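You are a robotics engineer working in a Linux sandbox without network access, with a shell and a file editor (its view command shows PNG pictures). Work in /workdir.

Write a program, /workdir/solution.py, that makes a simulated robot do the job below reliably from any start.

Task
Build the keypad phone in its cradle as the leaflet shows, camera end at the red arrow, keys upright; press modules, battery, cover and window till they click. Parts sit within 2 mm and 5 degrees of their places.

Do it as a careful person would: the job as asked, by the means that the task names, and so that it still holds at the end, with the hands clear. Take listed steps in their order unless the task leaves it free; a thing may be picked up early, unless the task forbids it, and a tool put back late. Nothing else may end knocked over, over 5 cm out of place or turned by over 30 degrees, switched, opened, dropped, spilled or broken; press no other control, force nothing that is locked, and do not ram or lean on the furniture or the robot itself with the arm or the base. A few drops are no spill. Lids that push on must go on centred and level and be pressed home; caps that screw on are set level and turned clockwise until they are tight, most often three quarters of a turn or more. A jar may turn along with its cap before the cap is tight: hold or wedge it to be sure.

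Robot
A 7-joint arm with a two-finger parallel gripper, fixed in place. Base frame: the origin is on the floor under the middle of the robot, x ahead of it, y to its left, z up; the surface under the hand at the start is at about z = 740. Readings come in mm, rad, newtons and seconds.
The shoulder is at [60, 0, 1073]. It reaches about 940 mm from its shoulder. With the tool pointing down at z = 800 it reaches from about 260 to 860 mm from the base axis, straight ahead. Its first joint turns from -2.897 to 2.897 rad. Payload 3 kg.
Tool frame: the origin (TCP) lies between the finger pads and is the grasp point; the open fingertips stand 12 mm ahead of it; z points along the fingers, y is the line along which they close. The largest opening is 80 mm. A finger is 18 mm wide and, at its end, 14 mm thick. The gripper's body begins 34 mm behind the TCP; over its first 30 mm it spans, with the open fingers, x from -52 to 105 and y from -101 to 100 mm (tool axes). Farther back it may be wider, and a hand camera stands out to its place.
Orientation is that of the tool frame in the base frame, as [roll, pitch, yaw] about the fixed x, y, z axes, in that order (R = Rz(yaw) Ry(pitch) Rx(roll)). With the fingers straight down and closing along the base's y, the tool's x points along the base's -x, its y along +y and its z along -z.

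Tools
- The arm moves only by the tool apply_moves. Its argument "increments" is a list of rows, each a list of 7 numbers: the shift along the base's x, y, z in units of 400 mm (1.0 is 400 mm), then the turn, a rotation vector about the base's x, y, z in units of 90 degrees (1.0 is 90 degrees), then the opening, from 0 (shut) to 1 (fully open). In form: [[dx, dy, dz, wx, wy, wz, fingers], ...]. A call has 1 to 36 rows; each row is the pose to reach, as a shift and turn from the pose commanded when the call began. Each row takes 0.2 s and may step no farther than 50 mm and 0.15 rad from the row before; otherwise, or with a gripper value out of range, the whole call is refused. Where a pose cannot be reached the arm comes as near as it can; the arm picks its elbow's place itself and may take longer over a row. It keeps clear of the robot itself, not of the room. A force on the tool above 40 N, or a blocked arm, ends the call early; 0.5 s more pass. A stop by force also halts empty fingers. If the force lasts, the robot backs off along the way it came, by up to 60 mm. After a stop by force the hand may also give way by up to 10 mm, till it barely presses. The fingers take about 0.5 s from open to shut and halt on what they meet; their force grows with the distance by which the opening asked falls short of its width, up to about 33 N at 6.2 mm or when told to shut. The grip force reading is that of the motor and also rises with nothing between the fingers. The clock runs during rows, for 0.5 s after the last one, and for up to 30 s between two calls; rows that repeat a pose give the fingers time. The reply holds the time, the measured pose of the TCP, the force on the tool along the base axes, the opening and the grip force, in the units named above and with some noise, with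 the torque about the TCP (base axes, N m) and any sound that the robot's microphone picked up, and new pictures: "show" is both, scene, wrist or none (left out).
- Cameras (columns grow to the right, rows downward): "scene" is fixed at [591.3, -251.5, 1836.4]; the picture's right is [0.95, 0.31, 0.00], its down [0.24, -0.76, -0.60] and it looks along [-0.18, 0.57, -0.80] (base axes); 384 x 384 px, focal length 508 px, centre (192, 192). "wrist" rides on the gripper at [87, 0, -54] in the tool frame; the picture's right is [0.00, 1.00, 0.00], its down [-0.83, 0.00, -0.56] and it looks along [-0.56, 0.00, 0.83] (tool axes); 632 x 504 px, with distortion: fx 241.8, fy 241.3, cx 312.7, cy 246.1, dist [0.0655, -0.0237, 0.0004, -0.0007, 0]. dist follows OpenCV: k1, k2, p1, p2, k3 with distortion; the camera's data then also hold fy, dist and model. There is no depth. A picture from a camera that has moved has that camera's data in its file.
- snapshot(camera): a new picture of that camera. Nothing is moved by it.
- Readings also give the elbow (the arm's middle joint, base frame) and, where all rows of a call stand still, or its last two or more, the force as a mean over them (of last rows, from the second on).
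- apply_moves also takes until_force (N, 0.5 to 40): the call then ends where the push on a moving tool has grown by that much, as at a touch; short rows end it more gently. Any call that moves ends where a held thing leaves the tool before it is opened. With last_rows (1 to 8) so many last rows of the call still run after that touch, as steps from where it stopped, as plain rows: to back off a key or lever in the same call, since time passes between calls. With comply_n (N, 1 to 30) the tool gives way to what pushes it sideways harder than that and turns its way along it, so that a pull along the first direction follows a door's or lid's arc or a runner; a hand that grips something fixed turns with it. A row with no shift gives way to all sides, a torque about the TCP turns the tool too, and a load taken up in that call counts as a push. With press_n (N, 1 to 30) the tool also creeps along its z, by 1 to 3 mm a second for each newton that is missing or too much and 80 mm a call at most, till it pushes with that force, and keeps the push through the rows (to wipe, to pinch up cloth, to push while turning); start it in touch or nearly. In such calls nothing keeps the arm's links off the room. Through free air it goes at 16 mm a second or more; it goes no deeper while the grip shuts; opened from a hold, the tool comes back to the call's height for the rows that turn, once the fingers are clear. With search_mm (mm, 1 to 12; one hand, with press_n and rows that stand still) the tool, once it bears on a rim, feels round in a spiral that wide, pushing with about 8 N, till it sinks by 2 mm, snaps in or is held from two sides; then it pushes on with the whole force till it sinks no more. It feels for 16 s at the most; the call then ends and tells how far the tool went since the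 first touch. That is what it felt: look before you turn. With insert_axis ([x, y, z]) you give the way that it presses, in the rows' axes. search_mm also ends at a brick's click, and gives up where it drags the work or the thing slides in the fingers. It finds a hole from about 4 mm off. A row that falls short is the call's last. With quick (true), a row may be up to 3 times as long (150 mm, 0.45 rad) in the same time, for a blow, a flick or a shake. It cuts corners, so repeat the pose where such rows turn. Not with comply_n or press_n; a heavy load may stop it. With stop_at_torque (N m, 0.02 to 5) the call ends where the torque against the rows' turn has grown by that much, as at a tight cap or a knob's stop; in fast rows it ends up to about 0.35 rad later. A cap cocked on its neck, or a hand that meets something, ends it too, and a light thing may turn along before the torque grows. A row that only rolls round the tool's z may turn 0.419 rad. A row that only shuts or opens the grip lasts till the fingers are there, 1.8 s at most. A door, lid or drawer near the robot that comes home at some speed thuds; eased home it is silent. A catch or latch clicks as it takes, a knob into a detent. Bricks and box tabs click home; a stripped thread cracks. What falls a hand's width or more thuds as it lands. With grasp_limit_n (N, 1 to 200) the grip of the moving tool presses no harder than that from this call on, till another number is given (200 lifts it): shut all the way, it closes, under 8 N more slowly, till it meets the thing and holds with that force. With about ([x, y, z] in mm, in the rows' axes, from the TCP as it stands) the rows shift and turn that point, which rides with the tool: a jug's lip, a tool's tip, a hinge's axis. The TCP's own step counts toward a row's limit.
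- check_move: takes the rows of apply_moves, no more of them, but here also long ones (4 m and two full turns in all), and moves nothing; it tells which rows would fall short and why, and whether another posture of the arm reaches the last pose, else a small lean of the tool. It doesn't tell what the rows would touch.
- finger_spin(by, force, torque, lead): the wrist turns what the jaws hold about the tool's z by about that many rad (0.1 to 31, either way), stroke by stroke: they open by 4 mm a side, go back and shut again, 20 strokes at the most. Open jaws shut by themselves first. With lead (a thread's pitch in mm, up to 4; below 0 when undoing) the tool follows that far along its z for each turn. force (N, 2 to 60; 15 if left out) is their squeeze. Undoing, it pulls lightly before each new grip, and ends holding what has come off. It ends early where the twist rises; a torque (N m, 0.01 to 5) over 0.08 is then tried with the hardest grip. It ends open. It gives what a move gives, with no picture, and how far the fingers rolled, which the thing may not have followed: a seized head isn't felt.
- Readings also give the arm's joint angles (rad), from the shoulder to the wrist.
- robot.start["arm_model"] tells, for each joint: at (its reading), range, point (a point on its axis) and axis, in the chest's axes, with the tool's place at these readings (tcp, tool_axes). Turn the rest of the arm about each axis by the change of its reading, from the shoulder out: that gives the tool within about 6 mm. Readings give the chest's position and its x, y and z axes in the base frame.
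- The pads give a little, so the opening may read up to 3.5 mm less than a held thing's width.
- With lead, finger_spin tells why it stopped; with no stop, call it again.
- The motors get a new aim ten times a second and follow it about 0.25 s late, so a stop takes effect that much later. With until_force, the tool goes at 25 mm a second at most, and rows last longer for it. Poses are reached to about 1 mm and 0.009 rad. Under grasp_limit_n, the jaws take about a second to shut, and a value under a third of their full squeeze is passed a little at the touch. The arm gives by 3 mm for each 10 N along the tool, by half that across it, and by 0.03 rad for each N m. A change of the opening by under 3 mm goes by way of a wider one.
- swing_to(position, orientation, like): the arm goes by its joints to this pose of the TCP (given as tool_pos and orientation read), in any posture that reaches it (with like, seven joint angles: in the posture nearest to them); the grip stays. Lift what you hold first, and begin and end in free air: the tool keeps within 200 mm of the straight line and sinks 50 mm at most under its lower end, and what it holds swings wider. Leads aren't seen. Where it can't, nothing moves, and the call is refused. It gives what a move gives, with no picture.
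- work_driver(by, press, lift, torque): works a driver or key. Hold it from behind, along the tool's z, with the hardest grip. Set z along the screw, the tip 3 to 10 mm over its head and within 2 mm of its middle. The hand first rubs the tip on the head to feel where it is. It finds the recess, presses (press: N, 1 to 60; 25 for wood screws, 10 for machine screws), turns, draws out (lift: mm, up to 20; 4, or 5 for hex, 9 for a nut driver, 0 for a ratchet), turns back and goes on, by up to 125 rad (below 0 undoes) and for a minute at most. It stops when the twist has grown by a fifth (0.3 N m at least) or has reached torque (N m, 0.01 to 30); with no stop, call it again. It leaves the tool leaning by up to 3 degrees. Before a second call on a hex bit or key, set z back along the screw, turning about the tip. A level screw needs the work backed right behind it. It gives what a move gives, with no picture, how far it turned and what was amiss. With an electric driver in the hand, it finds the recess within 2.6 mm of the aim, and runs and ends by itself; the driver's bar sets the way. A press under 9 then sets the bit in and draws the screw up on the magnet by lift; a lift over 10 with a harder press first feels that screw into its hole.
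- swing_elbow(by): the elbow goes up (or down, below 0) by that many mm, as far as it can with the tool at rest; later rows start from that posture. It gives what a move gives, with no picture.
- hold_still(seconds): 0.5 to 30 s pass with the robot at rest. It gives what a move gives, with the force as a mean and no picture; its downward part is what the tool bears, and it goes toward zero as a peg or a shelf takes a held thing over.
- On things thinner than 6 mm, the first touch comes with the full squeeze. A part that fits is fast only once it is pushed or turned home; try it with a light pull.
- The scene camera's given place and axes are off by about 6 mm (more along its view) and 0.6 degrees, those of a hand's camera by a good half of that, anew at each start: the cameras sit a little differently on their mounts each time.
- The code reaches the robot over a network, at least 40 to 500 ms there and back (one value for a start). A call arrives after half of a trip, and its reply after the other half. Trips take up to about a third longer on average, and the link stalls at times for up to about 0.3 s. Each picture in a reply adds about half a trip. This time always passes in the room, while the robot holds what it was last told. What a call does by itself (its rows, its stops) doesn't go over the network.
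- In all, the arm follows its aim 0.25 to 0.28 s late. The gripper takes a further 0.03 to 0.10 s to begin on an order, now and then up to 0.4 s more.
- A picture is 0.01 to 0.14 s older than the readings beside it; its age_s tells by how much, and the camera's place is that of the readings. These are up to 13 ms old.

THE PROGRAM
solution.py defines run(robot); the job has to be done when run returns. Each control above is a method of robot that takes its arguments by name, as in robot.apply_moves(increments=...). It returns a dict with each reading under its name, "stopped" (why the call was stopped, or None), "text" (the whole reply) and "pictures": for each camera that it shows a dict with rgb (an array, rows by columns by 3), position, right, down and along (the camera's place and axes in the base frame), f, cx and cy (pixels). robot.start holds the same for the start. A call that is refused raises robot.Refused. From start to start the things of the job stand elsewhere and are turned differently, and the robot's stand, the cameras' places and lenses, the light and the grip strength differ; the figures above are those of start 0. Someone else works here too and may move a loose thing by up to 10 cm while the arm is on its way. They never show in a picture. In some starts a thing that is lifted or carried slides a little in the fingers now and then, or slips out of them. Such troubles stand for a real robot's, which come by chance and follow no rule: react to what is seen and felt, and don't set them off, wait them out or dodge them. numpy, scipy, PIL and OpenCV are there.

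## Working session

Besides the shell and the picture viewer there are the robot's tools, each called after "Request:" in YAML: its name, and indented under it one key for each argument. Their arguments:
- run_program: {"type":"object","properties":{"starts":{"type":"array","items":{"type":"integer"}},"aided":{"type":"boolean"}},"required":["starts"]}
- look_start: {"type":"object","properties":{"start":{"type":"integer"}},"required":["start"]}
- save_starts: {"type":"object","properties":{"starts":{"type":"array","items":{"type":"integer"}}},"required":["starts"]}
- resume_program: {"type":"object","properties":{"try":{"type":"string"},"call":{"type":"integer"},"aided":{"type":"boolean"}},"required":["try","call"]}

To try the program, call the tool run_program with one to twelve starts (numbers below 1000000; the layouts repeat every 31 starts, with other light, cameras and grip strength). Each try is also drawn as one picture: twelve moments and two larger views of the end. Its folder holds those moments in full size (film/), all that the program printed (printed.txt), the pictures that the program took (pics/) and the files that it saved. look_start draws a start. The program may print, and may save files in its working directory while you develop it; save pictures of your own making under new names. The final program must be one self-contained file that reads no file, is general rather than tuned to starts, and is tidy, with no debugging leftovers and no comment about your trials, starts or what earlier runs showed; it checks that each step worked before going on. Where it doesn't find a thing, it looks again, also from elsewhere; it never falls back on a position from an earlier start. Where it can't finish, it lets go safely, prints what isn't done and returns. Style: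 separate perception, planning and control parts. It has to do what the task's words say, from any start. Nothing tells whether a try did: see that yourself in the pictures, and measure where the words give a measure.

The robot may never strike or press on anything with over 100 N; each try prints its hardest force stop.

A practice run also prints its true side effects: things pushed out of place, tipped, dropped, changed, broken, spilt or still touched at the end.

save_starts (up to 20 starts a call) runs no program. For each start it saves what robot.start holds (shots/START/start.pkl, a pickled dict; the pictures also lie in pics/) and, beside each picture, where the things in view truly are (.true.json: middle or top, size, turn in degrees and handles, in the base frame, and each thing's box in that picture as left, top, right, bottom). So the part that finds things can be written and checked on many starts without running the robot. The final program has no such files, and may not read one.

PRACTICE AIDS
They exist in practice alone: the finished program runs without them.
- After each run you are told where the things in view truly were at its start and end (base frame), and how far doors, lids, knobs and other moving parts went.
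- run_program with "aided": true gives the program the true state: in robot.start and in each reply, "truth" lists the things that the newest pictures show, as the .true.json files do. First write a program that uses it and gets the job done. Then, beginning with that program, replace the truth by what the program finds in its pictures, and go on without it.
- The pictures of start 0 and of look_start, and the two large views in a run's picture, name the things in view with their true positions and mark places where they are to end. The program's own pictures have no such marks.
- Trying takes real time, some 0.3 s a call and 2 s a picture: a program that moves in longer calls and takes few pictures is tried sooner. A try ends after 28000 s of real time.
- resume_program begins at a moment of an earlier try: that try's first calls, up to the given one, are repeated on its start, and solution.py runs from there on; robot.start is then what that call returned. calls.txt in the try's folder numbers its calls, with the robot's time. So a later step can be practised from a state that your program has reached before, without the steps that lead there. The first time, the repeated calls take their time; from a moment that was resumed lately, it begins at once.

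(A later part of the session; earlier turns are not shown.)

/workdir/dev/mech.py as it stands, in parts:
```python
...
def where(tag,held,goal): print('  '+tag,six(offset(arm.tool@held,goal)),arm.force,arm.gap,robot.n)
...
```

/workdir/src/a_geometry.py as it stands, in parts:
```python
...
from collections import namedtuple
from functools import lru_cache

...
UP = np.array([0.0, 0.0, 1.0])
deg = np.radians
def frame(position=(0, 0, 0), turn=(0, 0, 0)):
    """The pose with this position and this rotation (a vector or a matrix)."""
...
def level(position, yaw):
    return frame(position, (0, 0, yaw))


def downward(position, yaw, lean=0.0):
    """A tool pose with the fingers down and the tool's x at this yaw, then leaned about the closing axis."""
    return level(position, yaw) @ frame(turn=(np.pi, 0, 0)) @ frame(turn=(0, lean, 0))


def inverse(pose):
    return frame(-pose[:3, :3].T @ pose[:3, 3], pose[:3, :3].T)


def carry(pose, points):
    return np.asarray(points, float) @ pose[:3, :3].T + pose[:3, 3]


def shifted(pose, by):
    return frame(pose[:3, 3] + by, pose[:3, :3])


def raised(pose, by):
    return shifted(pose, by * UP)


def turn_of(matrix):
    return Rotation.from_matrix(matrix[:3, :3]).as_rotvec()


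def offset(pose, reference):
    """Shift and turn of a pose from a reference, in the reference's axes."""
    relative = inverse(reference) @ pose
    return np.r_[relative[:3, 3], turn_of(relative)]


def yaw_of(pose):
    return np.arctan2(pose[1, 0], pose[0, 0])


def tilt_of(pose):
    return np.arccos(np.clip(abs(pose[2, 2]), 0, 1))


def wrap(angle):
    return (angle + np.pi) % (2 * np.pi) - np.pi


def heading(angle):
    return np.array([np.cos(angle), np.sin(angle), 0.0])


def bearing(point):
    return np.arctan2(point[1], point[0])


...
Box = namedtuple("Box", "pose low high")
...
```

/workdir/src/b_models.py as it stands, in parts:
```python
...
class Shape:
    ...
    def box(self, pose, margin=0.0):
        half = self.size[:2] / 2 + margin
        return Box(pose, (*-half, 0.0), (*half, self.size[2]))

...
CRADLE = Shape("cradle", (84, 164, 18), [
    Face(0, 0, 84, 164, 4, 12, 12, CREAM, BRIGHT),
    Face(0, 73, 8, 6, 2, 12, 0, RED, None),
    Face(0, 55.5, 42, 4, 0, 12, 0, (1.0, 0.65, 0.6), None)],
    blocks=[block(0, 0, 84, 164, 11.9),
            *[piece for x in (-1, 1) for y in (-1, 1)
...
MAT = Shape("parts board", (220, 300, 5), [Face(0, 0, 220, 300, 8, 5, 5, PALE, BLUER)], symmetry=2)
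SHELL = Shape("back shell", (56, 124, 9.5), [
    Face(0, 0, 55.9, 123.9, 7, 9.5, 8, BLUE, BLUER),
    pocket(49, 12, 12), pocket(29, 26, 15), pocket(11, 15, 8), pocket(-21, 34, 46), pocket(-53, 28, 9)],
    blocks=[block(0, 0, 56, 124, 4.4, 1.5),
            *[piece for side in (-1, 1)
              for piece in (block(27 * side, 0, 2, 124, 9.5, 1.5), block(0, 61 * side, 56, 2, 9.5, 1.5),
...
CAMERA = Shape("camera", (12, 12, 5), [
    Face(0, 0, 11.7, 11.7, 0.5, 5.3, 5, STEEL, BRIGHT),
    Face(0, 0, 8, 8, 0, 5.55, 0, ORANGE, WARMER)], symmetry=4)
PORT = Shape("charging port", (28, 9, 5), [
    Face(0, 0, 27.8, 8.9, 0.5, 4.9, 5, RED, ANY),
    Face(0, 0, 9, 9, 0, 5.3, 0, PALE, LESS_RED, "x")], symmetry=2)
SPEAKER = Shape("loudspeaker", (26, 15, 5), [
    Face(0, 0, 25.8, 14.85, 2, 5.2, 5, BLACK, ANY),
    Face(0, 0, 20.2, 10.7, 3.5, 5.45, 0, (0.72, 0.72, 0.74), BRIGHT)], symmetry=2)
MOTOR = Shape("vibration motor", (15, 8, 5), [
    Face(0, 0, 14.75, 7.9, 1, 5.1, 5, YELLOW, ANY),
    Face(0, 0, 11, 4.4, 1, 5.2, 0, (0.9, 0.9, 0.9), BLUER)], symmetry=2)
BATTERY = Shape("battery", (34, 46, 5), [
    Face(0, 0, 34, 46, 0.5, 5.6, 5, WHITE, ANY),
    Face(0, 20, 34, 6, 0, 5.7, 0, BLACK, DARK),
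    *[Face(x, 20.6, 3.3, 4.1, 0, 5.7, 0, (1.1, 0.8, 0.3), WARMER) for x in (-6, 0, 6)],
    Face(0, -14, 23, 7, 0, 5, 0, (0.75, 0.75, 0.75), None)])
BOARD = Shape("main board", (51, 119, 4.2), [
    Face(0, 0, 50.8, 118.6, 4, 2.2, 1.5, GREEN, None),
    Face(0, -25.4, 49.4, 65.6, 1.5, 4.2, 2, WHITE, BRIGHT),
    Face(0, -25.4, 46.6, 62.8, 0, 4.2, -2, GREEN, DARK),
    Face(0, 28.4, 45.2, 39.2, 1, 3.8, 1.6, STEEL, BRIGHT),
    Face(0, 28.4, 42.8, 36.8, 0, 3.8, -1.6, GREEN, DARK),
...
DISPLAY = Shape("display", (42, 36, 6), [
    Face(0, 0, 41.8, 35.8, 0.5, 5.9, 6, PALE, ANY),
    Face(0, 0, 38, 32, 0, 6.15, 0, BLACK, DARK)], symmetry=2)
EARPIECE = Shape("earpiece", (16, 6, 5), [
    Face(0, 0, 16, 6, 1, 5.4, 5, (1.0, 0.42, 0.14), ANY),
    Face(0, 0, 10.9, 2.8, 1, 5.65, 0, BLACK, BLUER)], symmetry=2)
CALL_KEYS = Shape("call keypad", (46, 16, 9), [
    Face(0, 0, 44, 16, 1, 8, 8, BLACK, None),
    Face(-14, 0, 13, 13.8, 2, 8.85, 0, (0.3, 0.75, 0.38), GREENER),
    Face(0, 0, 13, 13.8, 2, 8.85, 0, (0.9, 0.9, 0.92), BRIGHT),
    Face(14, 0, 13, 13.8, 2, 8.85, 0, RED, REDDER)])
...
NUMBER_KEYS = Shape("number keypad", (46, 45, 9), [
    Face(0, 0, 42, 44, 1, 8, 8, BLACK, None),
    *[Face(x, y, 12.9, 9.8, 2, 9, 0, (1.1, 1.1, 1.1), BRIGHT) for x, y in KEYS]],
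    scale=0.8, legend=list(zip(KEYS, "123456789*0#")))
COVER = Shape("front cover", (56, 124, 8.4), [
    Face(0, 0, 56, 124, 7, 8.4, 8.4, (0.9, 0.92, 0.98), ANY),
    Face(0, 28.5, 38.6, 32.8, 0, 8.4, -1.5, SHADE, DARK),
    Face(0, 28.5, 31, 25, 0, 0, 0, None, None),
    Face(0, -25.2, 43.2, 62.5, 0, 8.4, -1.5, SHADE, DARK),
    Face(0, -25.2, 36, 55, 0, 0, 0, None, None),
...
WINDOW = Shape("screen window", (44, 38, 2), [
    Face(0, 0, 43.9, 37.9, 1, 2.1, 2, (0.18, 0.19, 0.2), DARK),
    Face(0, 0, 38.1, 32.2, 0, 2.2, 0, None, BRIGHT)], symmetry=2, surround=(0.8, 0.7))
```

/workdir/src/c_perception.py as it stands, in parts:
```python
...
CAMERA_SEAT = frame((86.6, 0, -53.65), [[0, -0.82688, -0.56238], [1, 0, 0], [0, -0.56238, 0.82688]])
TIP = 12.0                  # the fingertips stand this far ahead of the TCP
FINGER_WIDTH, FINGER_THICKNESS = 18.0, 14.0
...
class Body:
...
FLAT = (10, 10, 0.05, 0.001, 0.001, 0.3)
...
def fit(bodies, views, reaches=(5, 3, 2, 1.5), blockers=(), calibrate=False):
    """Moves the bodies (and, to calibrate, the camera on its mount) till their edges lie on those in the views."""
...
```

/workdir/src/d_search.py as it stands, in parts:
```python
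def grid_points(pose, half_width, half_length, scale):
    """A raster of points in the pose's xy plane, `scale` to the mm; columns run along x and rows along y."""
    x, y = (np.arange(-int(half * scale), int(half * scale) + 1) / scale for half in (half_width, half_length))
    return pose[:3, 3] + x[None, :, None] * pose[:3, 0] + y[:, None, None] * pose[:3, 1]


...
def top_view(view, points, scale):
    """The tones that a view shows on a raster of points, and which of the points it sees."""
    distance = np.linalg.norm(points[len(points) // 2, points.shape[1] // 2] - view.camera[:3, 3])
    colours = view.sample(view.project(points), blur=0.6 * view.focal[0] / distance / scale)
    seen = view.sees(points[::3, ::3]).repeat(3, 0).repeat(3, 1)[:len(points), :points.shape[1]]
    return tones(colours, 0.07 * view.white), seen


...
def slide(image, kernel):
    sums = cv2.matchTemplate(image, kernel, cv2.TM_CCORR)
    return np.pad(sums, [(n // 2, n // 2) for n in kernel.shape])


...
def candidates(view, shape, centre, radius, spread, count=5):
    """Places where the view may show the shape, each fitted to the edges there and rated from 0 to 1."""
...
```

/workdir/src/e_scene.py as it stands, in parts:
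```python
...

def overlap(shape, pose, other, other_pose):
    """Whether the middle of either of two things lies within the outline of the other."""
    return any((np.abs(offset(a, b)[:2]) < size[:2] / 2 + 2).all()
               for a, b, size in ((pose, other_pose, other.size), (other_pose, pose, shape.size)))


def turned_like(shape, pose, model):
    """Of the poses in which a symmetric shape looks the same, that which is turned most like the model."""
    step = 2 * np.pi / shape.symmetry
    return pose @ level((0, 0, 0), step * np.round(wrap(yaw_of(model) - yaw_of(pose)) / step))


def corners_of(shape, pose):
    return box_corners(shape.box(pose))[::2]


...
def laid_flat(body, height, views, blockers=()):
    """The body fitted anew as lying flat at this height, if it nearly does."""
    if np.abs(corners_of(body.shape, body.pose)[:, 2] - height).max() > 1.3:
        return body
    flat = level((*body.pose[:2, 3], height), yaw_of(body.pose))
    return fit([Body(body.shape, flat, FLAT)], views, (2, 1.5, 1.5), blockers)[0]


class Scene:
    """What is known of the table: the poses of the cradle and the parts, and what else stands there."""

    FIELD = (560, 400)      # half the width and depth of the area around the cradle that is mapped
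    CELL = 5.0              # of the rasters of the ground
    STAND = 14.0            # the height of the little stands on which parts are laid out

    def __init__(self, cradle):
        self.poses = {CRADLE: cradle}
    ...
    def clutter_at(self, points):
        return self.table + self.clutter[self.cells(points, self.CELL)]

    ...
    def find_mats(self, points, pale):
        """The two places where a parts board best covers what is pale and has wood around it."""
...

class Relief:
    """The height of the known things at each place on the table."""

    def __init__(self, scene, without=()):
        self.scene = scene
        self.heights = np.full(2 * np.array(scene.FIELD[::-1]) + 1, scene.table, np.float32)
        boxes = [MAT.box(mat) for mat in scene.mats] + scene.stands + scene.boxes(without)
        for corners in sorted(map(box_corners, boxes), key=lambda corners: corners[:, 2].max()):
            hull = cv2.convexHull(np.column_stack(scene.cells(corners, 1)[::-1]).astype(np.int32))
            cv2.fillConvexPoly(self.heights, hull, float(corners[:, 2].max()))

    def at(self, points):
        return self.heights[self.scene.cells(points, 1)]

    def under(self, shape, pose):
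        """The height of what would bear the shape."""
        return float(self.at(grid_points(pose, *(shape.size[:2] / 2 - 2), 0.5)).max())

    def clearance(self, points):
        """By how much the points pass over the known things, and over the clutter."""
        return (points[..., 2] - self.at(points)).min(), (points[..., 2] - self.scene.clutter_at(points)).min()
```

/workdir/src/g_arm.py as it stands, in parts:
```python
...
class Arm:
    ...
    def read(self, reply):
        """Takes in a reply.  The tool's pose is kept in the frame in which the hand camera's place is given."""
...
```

View /workdir/view/a.png

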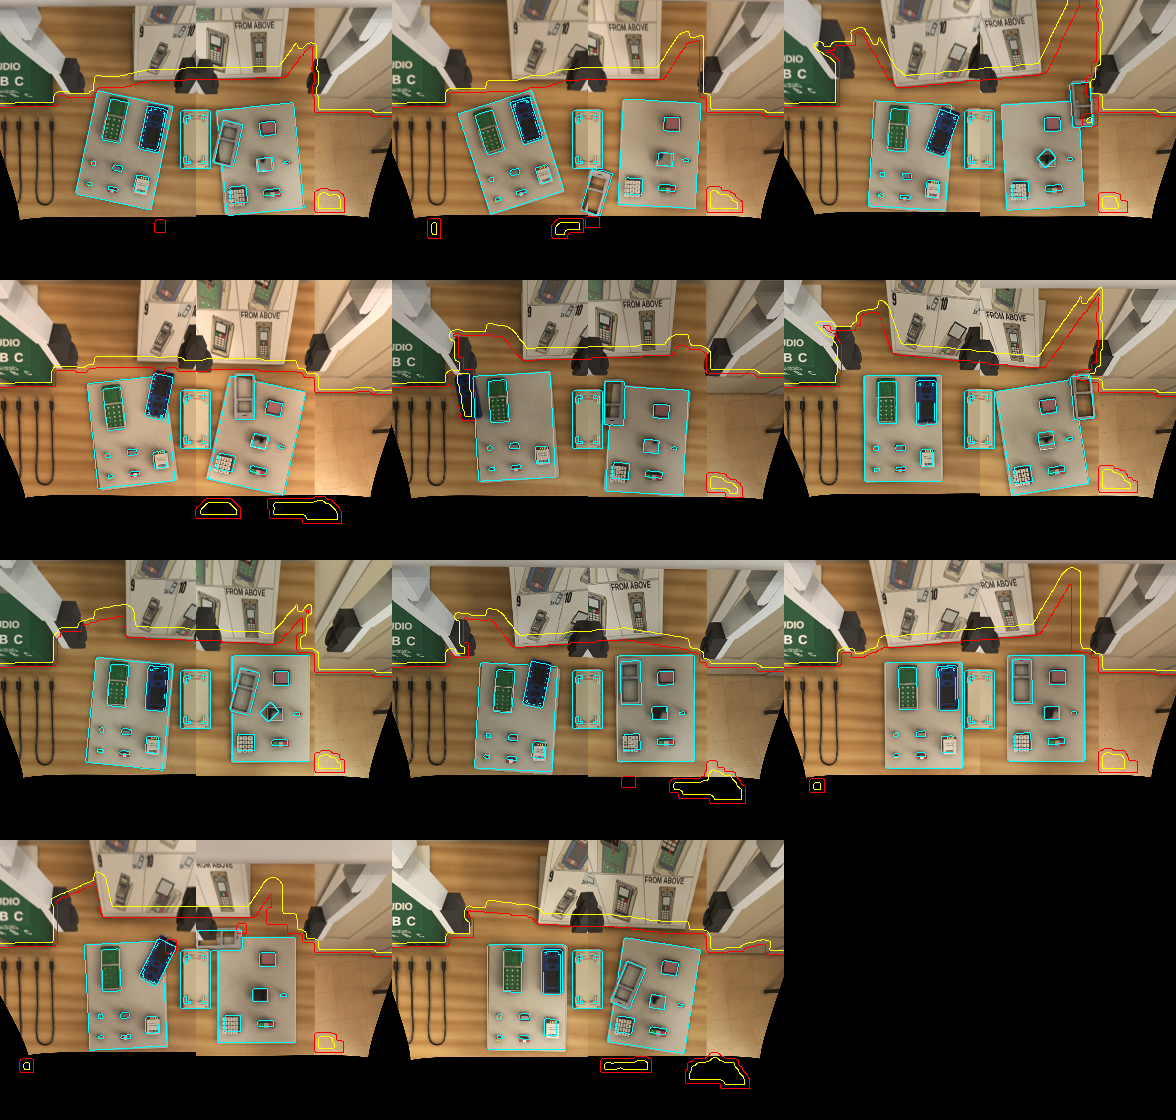

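```bash
cd /workdir && python - <<'E'
p='src/e_scene.py'; s=open(p).read()
a=s.index("class Scene:"); b=s.index("class Relief:")
s=s[:a]+'''def find_mats(points, pale, cell):
    """The two places in a raster where a parts board best covers what is pale (1) and has wood (-1) around it."""
    mats, (u, v) = [], np.moveaxis(grid_points(np.eye(4), 200, 200, 1 / cell)[..., :2], -1, 0)
    for _ in range(2):
        scores = []
        for yaw in deg(np.arange(-90, 90, 3)):
            c, s = np.cos(yaw), np.sin(yaw)
            beyond = np.maximum(np.abs(c * u + s * v) - MAT.size[0] / 2, np.abs(c * v - s * u) - MAT.size[1] / 2)
            score = slide(pale, np.float32(np.select([beyond < 0, beyond < 12], [1, -1])))
            scores.append((score.max(), yaw, np.unravel_index(score.argmax(), score.shape)))
        _, yaw, best = max(scores)
        mats.append(level(points[best], bearing(points[0, 1] - points[0, 0]) + yaw))
        pale = np.where(covers(MAT, mats[-1], points), np.float32(-1), pale)
    return mats


class Scene:
    """What is known of the table: the poses of the cradle and the parts, and what else stands there."""

    FIELD = (560, 400)      # half the width and depth of the area around the cradle that is mapped
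    CELL = 5.0              # of the rasters of the ground
    STAND = 14.0            # the height of the little stands on which parts are laid out

    def __init__(self, cradle):
        self.poses = {CRADLE: cradle}
        self.mats, self.stands = [], []
        self.wood = self.depth = self.clutter = None

    @property
    def table(self):
        return self.poses[CRADLE][2, 3]

    @property
    def facing(self):
        """The direction of the red arrow."""
        return yaw_of(self.poses[CRADLE]) + np.pi / 2

    def spot(self, across, ahead):
        return carry(self.poses[CRADLE], (across, ahead, 0))

    def boxes(self, without=()):
        return [box for shape, pose in self.poses.items() if shape not in without for box in shape.boxes(pose)]

    def taken(self, shape, pose):
        """Whether something else is known to be at the place where the shape seems to be."""
        return self.depth[self.cells(pose[:3, 3], self.CELL)] > 40 or any(
            overlap(shape, pose, other, there) for other, there in self.poses.items() if other is not shape)

    def raster(self):
        """The points of the field, and how far each lies to the right of and behind the cradle."""
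        flat = grid_points(np.eye(4), *self.FIELD, 1 / self.CELL)
        return carry(self.poses[CRADLE], flat), flat[..., 0], flat[..., 1]

    def cells(self, points, cell):
        """Row and column of the points in a raster of the field."""
        flat = carry(inverse(self.poses[CRADLE]), points)[..., :2] + self.FIELD
        return tuple(np.clip(flat[..., k] / cell + 0.5, 0, 2 * self.FIELD[k] / cell).astype(int) for k in (1, 0))

    def map_ground(self, views):
        """Notes where the bare wood shows, and where the parts boards lie."""
        points, _, behind = self.raster()
        looks, seen = map(np.array, zip(*(top_view(view, points, 1 / self.CELL) for view in views)))
        hues = np.moveaxis(looks[:, 1:], 1, -1)
        wood_hue = np.median(hues[seen & (hues[..., 0] > 0.3)], 0)
        self.wood = (seen & (np.linalg.norm(hues - wood_hue, axis=-1) < 0.5 * wood_hue[0])).any(0)
        self.mats = find_mats(points, np.float32(np.where(self.wood, -1, seen.any(0) & (behind < 160))), self.CELL)
        self.map_clutter()

    def map_clutter(self):
        """Takes all that is neither bare nor known for something that rises from the table: steeply, except
        for the leaflet, which leans back behind the cradle."""
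        points, beside, behind = self.raster()
        free = self.wood | (behind < -150)
        for shape, pose in [*self.poses.items(), *((MAT, mat) for mat in self.mats)]:
            free |= covers(shape, pose, points, 12)
        labels = cv2.connectedComponents(cv2.morphologyEx(np.uint8(free), cv2.MORPH_CLOSE, np.ones((5, 5))))[1]
        blocked = labels != labels[self.cells(self.spot(0, 0), self.CELL)]
        self.depth = cv2.distanceTransform(np.uint8(blocked), cv2.DIST_L2, 5) * self.CELL
        slope = np.where((np.abs(beside) < 300) & (behind > 0), 1.4, 4.0)
        self.clutter = np.minimum(cv2.dilate(self.depth * slope, np.ones((3, 3))), 300)

    def identify(self, shapes, sights):
        """Looks for the shapes in the sights (view, middle, radius) and notes where they are, the surest first."""
        found, sure = [], set()
        for view, middle, radius in sights:
            for shape in (shape for shape in shapes if shape not in sure):
                low = shape in (SHELL, COVER)
                bodies = candidates(view, shape, np.r_[middle[:2], self.table + (4 if low else self.STAND)],
                                    radius, LOOSE if low else LYING, count=3)
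                found += bodies
                sure |= {shape for body in bodies if body.rating > 0.72}
        noted = []
        for body in sorted(found, key=lambda body: -body.rating):
            if body.rating > 0.4 and body.shape not in self.poses and not self.taken(body.shape, body.pose):
                body.pose = self.poses[body.shape] = turned_like(body.shape, body.pose, self.poses[CRADLE])
                noted.append(body)
        return noted

    def calibrate(self, parts, far_views, near_views):
        """Fits the camera's seat together with all things, and notes the stands on which the parts lie."""
        bodies = [Body(shape, flattened(pose, self.table), FLAT)
                  for shape, pose in [(CRADLE, self.poses[CRADLE]), *((MAT, mat) for mat in self.mats)]]
        for part in parts:
            standing = part.shape not in (SHELL, COVER) and part.pose[2, 3] > self.table + self.STAND / 4
            bodies.append(Body(part.shape, flattened(part.pose, self.table + self.STAND), (10, 10, 1, 0.002, 0.002, 0.3))
                          if standing else Body(part.shape, part.pose, LOOSE))
        fit(bodies, far_views, (5, 3, 2), calibrate=True)
        covering = [body.shape.box(body.pose) for body in bodies if body.shape in (SHELL, COVER)]
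        for view in near_views:
            view.blockers += covering
        fit(bodies, far_views + near_views, (5, 3, 2, 1.5), calibrate=True)
        self.mats = [body.pose for body in bodies if body.shape is MAT]
        for body in bodies:
            if body.shape is not MAT:
                self.poses[body.shape] = body.pose
            if abs(body.pose[2, 3] - self.table - self.STAND) < 2.5:
                half = 0.4 * body.shape.size[:2]
                self.stands.append(Box(flattened(body.pose, self.table), (*-half, 0), (*half, self.STAND)))
        self.map_clutter()


'''+s[b:]
s=s.replace('''    return any((np.abs(offset(a, b)[:2]) < size[:2] / 2 + 2).all()
               for a, b, size in ((pose, other_pose, other.size), (other_pose, pose, shape.size)))
''','''    return covers(shape, pose, other_pose[:3, 3], 2) or covers(other, other_pose, pose[:3, 3], 2)
''').replace('''def overlap(''','''def covers(shape, pose, points, margin=0.0):
    return (np.abs(carry(inverse(pose), points)[..., :2]) < shape.size[:2] / 2 + margin).all(-1)


def overlap(''').replace('''    flat = level((*body.pose[:2, 3], height), yaw_of(body.pose))
    return fit([Body(body.shape, flat, FLAT)], views''','''    return fit([Body(body.shape, flattened(body.pose, height), FLAT)], views''')
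s=s.replace('''        """By how much the points pass over the known things, and over the clutter."""
        return (points[..., 2] - self.at(points)).min(), (points[..., 2] - self.scene.clutter_at(points)).min()
''','''        """By how much the points pass over the known things, and over the clutter."""
        clutter = self.scene.table + self.scene.clutter[self.scene.cells(points, self.scene.CELL)]
        return (points[..., 2] - self.at(points)).min(), (points[..., 2] - clutter).min()
''')
open(p,'w').write(s)
p='src/a_geometry.py'; s=open(p).read()
s=s.replace('''def tilt_of(pose):''','''def flattened(pose, height):
    return level((*pose[:2, 3], height), yaw_of(pose))


def tilt_of(pose):''')
open(p,'w').write(s)
E
cat > src/f_plan.py <<'E'


# ======================================================================================
# Planning
# ======================================================================================

SHOULDER = np.array([60.0, 0.0, 1073.0])
TWIST_MIDDLE, TWIST_SPAN = deg(45), deg(150)

# pose: of the tool in the part's frame; width: of the part between the pads; room: left at each side
# on the way down; cost: how much worse it is than the best grip.
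Grip = namedtuple("Grip", "pose width room cost")

# grips: with which the part can be fitted; entry: the height over its seat from which it is let down;
# press: where the fingertips press it, and how far apart; force: with which, at most; clicks: when home.
Step = namedtuple("Step", "shape base seat grips entry press force clicks")

ACROSS, ALONG = deg(270), deg(180)      # the tool's yaw on a part when the fingers close across or along it


def fingertips_at(x, y, height, yaw, lean=0.0):
    """The tool pose that has the lowest edge of the fingertips at this height."""
    return downward((x, y, height + FINGER_WIDTH / 2 * abs(np.sin(lean))), yaw, lean) @ frame((0, 0, -TIP))


def fitting_grips(width, height, yaw, places=(0,)):
    return [Grip(fingertips_at(0, y, height, yaw + flip), width, room, rank / 3 + (3 - room) / 2)
            for rank, y in enumerate(places) for flip in (0, np.pi) for room in (3, 1.5)]


def moving_grips(shape):
    """All kinds of grips, good enough to take the part somewhere else."""
    grips, wall = [], shape.faces[0].z
    for axis, yaw in ((0, ACROSS), (1, ALONG)):
        width, length = shape.size[axis], shape.size[1 - axis]
        for place, height, lean, flip, room in product(
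                np.linspace(-0.38, 0.38, 7 if length > 40 else 1) * length * (length > 40), (-2, 0.7, 2.5, 4.5, 6.5),
                deg([0, -10, 10, -20, 20, -30, 30]), (0, np.pi), (3, 1.5)):
            depth = wall - height - FINGER_WIDTH / 2 * abs(np.sin(lean))
            if width < 70 and depth > 0.8:
                cost = abs(place) / 40 + 3 * abs(lean) + max(3 - depth, 0) + (height < 0) + (3 - room) / 2
                grips.append(Grip(fingertips_at(place * axis, place * (1 - axis), height, yaw + flip, lean),
                                  width, room, cost))
    return grips


def step(shape, base, y, z, grips, entry=3.5, press=(0, 0), force=12.0, clicks=True):
    return Step(shape, base, frame((0, y, z)), grips, entry, press, force, clicks)


OFF_CENTRE = (0, -15, 15, -30, 30)
STEPS = [
    step(SHELL, CRADLE, 0, 12, fitting_grips(56, 4.5, ACROSS, OFF_CENTRE), 7.5, (0, 46), 5, clicks=False),
    step(CAMERA, SHELL, 49, 2.2, fitting_grips(12, 3, ACROSS, [-8]), press=(-8, 0)),
    step(PORT, SHELL, -53, 2.2, fitting_grips(28, 3.6, ACROSS), 5, press=(3.5, 0)),
    step(SPEAKER, SHELL, 29, 2.2, fitting_grips(15, 3.6, ALONG)),
    step(MOTOR, SHELL, 11, 2.2, fitting_grips(15, 3, ACROSS)),
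    step(BATTERY, SHELL, -21, 2.2, fitting_grips(46, 3.8, ALONG)),
    step(BOARD, SHELL, 0, 7.3, fitting_grips(49.4, 2.6, ACROSS, (-5, -20, -35)), 7, (7, 0), 5, clicks=False),
    step(EARPIECE, BOARD, 53.5, 2.2, fitting_grips(6, 3, ALONG), press=(-4, 0)),
    step(DISPLAY, BOARD, 28.5, 2.2, fitting_grips(42, 3, ACROSS)),
    step(CALL_KEYS, BOARD, -2.3, 2.2, fitting_grips(42, 4, ACROSS), force=4, clicks=False),
    step(NUMBER_KEYS, BOARD, -33.7, 2.2, fitting_grips(42, 4, ACROSS), force=4, clicks=False),
    step(COVER, SHELL, 0, 8.2, fitting_grips(56, 4, ACROSS, OFF_CENTRE), 9, (-5, 46), 25),
    step(WINDOW, COVER, 28.5, 8.4, fitting_grips(44, 0.4, ACROSS), press=(0, 16)),
]


def spare_reach(tool):
    """How much farther the arm could stretch at this pose of the tool."""
    wrist = carry(tool, (0, 0, -207)) - SHOULDER
    along = wrist @ tool[:3, 2]
    return 712 - np.hypot(along, np.sqrt(wrist @ wrist - along ** 2) - 88)


def outward(tool):
    return bearing(tool[:3, 3] - SHOULDER)


def within_reach(tool):
    """The pose, drawn in towards the shoulder as far as needed."""
    while spare_reach(tool) < 0:
        tool = shifted(tool, -2 * heading(outward(tool)))
    return tool


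def tipped_into_reach(tool, pivot):
    """The pose, tipped about the pivot by the few degrees that the arm may need at the end of its reach."""
    for angle in deg(np.arange(0, 4.6, 0.25)):
        tipped = frame(pivot, -angle * heading(outward(tool) + np.pi / 2)) @ frame(-pivot) @ tool
        if spare_reach(tipped) >= 0:
            break
    return tipped


def twist_of(tool):
    """How far the hand is turned from holding its camera towards the robot."""
    return TWIST_MIDDLE + wrap(yaw_of(tool) - outward(tool) - np.pi - TWIST_MIDDLE)


@lru_cache(maxsize=100)
def hand_points(gap):
    """The lowest points of the fingers, the palm and the camera, in the tool frame."""
    tips = [(x, gap / 2 + y, TIP) for x in np.linspace(-9, 9, 7) for y in np.linspace(0, FINGER_THICKNESS, 8)]
    shanks = [(x, gap / 2 + y, -5) for x in (-11, 0, 11) for y in (20, 25)]
    palm = [(x, y, -34) for x in (-35, 0, 35) for y in (50, 75, 101)]
    rest = [(x, y, -34) for x in (-52, 60, 90, 125) for y in (0, 25, 50)]
    half = np.array(tips + shanks + palm + rest)
    return np.vstack([half, half * (1, -1, 1)])


def fault(tool, gap, relief):
    """How far a pose is from being of use: 0 if the arm reaches it and the hand is clear of everything."""
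    things, clutter = relief.clearance(carry(tool, hand_points(gap)))
    twist = abs(twist_of(tool) - TWIST_MIDDLE) - TWIST_SPAN
    return max(-spare_reach(tool), 0) + 100 * max(twist, 0) + 3 * max(0.3 - things, 0) + 0.1 * max(-clutter, 0)


def grip_cost(grip, pose, relief):
    tool = pose @ grip.pose
    return grip.cost + 0.3 * abs(twist_of(tool)) + 10 * fault(tool, grip.width + 2 * grip.room, relief)


def best_fitting_grip(step, pose, goal, relief):
    """(cost, grip) for taking the part from its pose straight to its seat."""
    def cost(grip):
        tool = tipped_into_reach(raised(goal @ grip.pose, 10), goal[:3, 3])
        return grip_cost(grip, pose, relief) + 0.3 * abs(twist_of(tool)) + 10 * fault(tool, grip.width, relief)
    return min(((cost(grip), grip) for grip in step.grips), key=lambda option: option[0])


def choose_grip(step, pose, goal, relief):
    """A grip for the part, and whether it can be fitted with that or has to be laid down somewhere else first."""
    cost, grip = best_fitting_grip(step, pose, goal, relief)
    if tilt_of(pose) > (0.14 if step.shape in (SHELL, COVER) else 0.02):
        cost = np.inf
    if cost > 6:
        other = min(moving_grips(step.shape), key=lambda grip: grip_cost(grip, pose, relief))
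        if grip_cost(other, pose, relief) + 3 < cost:
            return other, False
    return grip, True


def choose_spot(step, held, gap, start, goal, scene, relief):
    """A free, flat place near by at which the held part can be laid down and then gripped for fitting."""
    half = step.shape.size[:2] / 2
    hull = cv2.convexHull(np.float32(np.vstack([corners_of(MAT, mat)[:, :2] for mat in scene.mats])))
    places = grid_points(frame(scene.spot(0, 0)), 420, 420, 1 / 8).reshape(-1, 3)
    places = places[[cv2.pointPolygonTest(hull, place[:2].tolist(), True) > min(half) + 5 for place in places]]
    ways = np.linalg.norm(places - start[:3, 3], axis=1) + np.linalg.norm(places - goal[:3, 3], axis=1)
    room = np.array([24, 24 if step.grips[0].width != step.shape.size[0] and half[1] < 30 else 6])
    options = []
    for turn in deg([0, 180, 90, -90]):
        lying = level((0, 0, 0), yaw_of(goal) + turn)
        bearing_points, free_points = (grid_points(lying, *size, 1 / 5).reshape(-1, 3) for size in (half + 4, half + room))
        heights = relief.at(places[:, None] + bearing_points).min(1)
        usable = (relief.at(places[:, None] + free_points).max(1) < heights + 0.5) & (heights < scene.table + 8)
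        for index in sorted(np.flatnonzero(usable), key=ways.__getitem__)[::3][:60]:
            pose = shifted(lying, (*places[index, :2], heights[index]))
            cost = (ways[index] / 100 + 10 * fault(raised(pose @ inverse(held), 4), gap + 6, relief)
                    + min(best_fitting_grip(step, pose, goal, relief)[0], 10))
            options.append((cost, pose))
    return min(options, key=lambda option: option[0])[1] if options else None


def overlook(point, distance, facing):
    """A tool pose that has the point in the middle of the camera's free field, as steeply as the reach allows."""
    sighted = carry(CAMERA_SEAT, np.array([0, -0.3, 0.955]) * distance)
    for lean in deg(np.arange(18, -1, -3)):
        turn = downward((0, 0, 0), facing + np.pi, lean)
        tool = shifted(turn, point - carry(turn, sighted))
        if spare_reach(tool) > 0:
            break
    return within_reach(tool)


def close_view(point, facing, relief):
    """A tool pose with the camera close above the point, turned aside or drawn back where it has to be."""
    options = [downward(point + height * UP, facing + np.pi + turn) @ frame((-62, 0, 0))
               for height in (42, 80) for turn in deg([0, 60, -60, 90, -90])]
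    tool = min(options, key=lambda tool: fault(tool, 80, relief))
    return clear_of_things(within_reach(raised(tool, max(-spare_reach(tool), 0))), relief)


def clear_of_things(tool, relief):
    return raised(tool, max(10 - min(relief.clearance(carry(tool, hand_points(80)))), 0))


def sweep(start, goal):
    """Poses along the straight line between two, turning the way round that the wrist allows."""
    spin = twist_of(goal) - twist_of(start) + wrap(outward(goal) - outward(start))
    tip = turn_of(level((0, 0, 0), -spin) @ goal @ inverse(start))
    shift = goal[:3, 3] - start[:3, 3]
    count = int(max(np.linalg.norm(shift) / 5, abs(spin) / 0.04, np.linalg.norm(tip) / 0.04)) + 1
    return [frame(start[:3, 3] + k * shift, (level((0, 0, 0), k * spin) @ frame(turn=k * tip) @ start)[:3, :3])
            for k in np.linspace(0, 1, count + 1)]


def route(start, goal, points, margin, relief):
    """The poses across from over the start to over the goal, so high that the points that ride with the tool
    pass everything by the margin.  Where that is lower, the hand turns at a place nearer to the robot."""
    height = max(start[2, 3], goal[2, 3])
    start, goal = raised(start, height - start[2, 3]), raised(goal, height - goal[2, 3])
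    options = []
    for retreat in (0, 70, 140):
        middle = (start[:3, 3] + goal[:3, 3]) / 2 - retreat * heading(relief.scene.facing)
        stops = [start, frame(middle, start[:3, :3]), frame(middle, goal[:3, :3]), goal] if retreat else [start, goal]
        poses = [pose for here, there in zip(stops, stops[1:]) for pose in sweep(here, there)]
        things, clutter = relief.clearance(np.array([carry(pose, points) for pose in poses]))
        lift = max(margin - things, -clutter, 0)
        strain = max(-min(map(spare_reach, poses)) - 3, 0) + 100 * any(
            abs(twist_of(pose) - TWIST_MIDDLE) > TWIST_SPAN + 0.1 for pose in poses)
        options.append((lift + retreat / 8 + 5 * strain, [raised(pose, lift) for pose in poses]))
        if options[0][0] < 10:
            break
    return min(options, key=lambda option: option[0])[1]
E
sed -i 's/^from functools import lru_cache/from functools import lru_cache\nfrom itertools import product/' src/a_geometry.py
```

```text
(no output)
```

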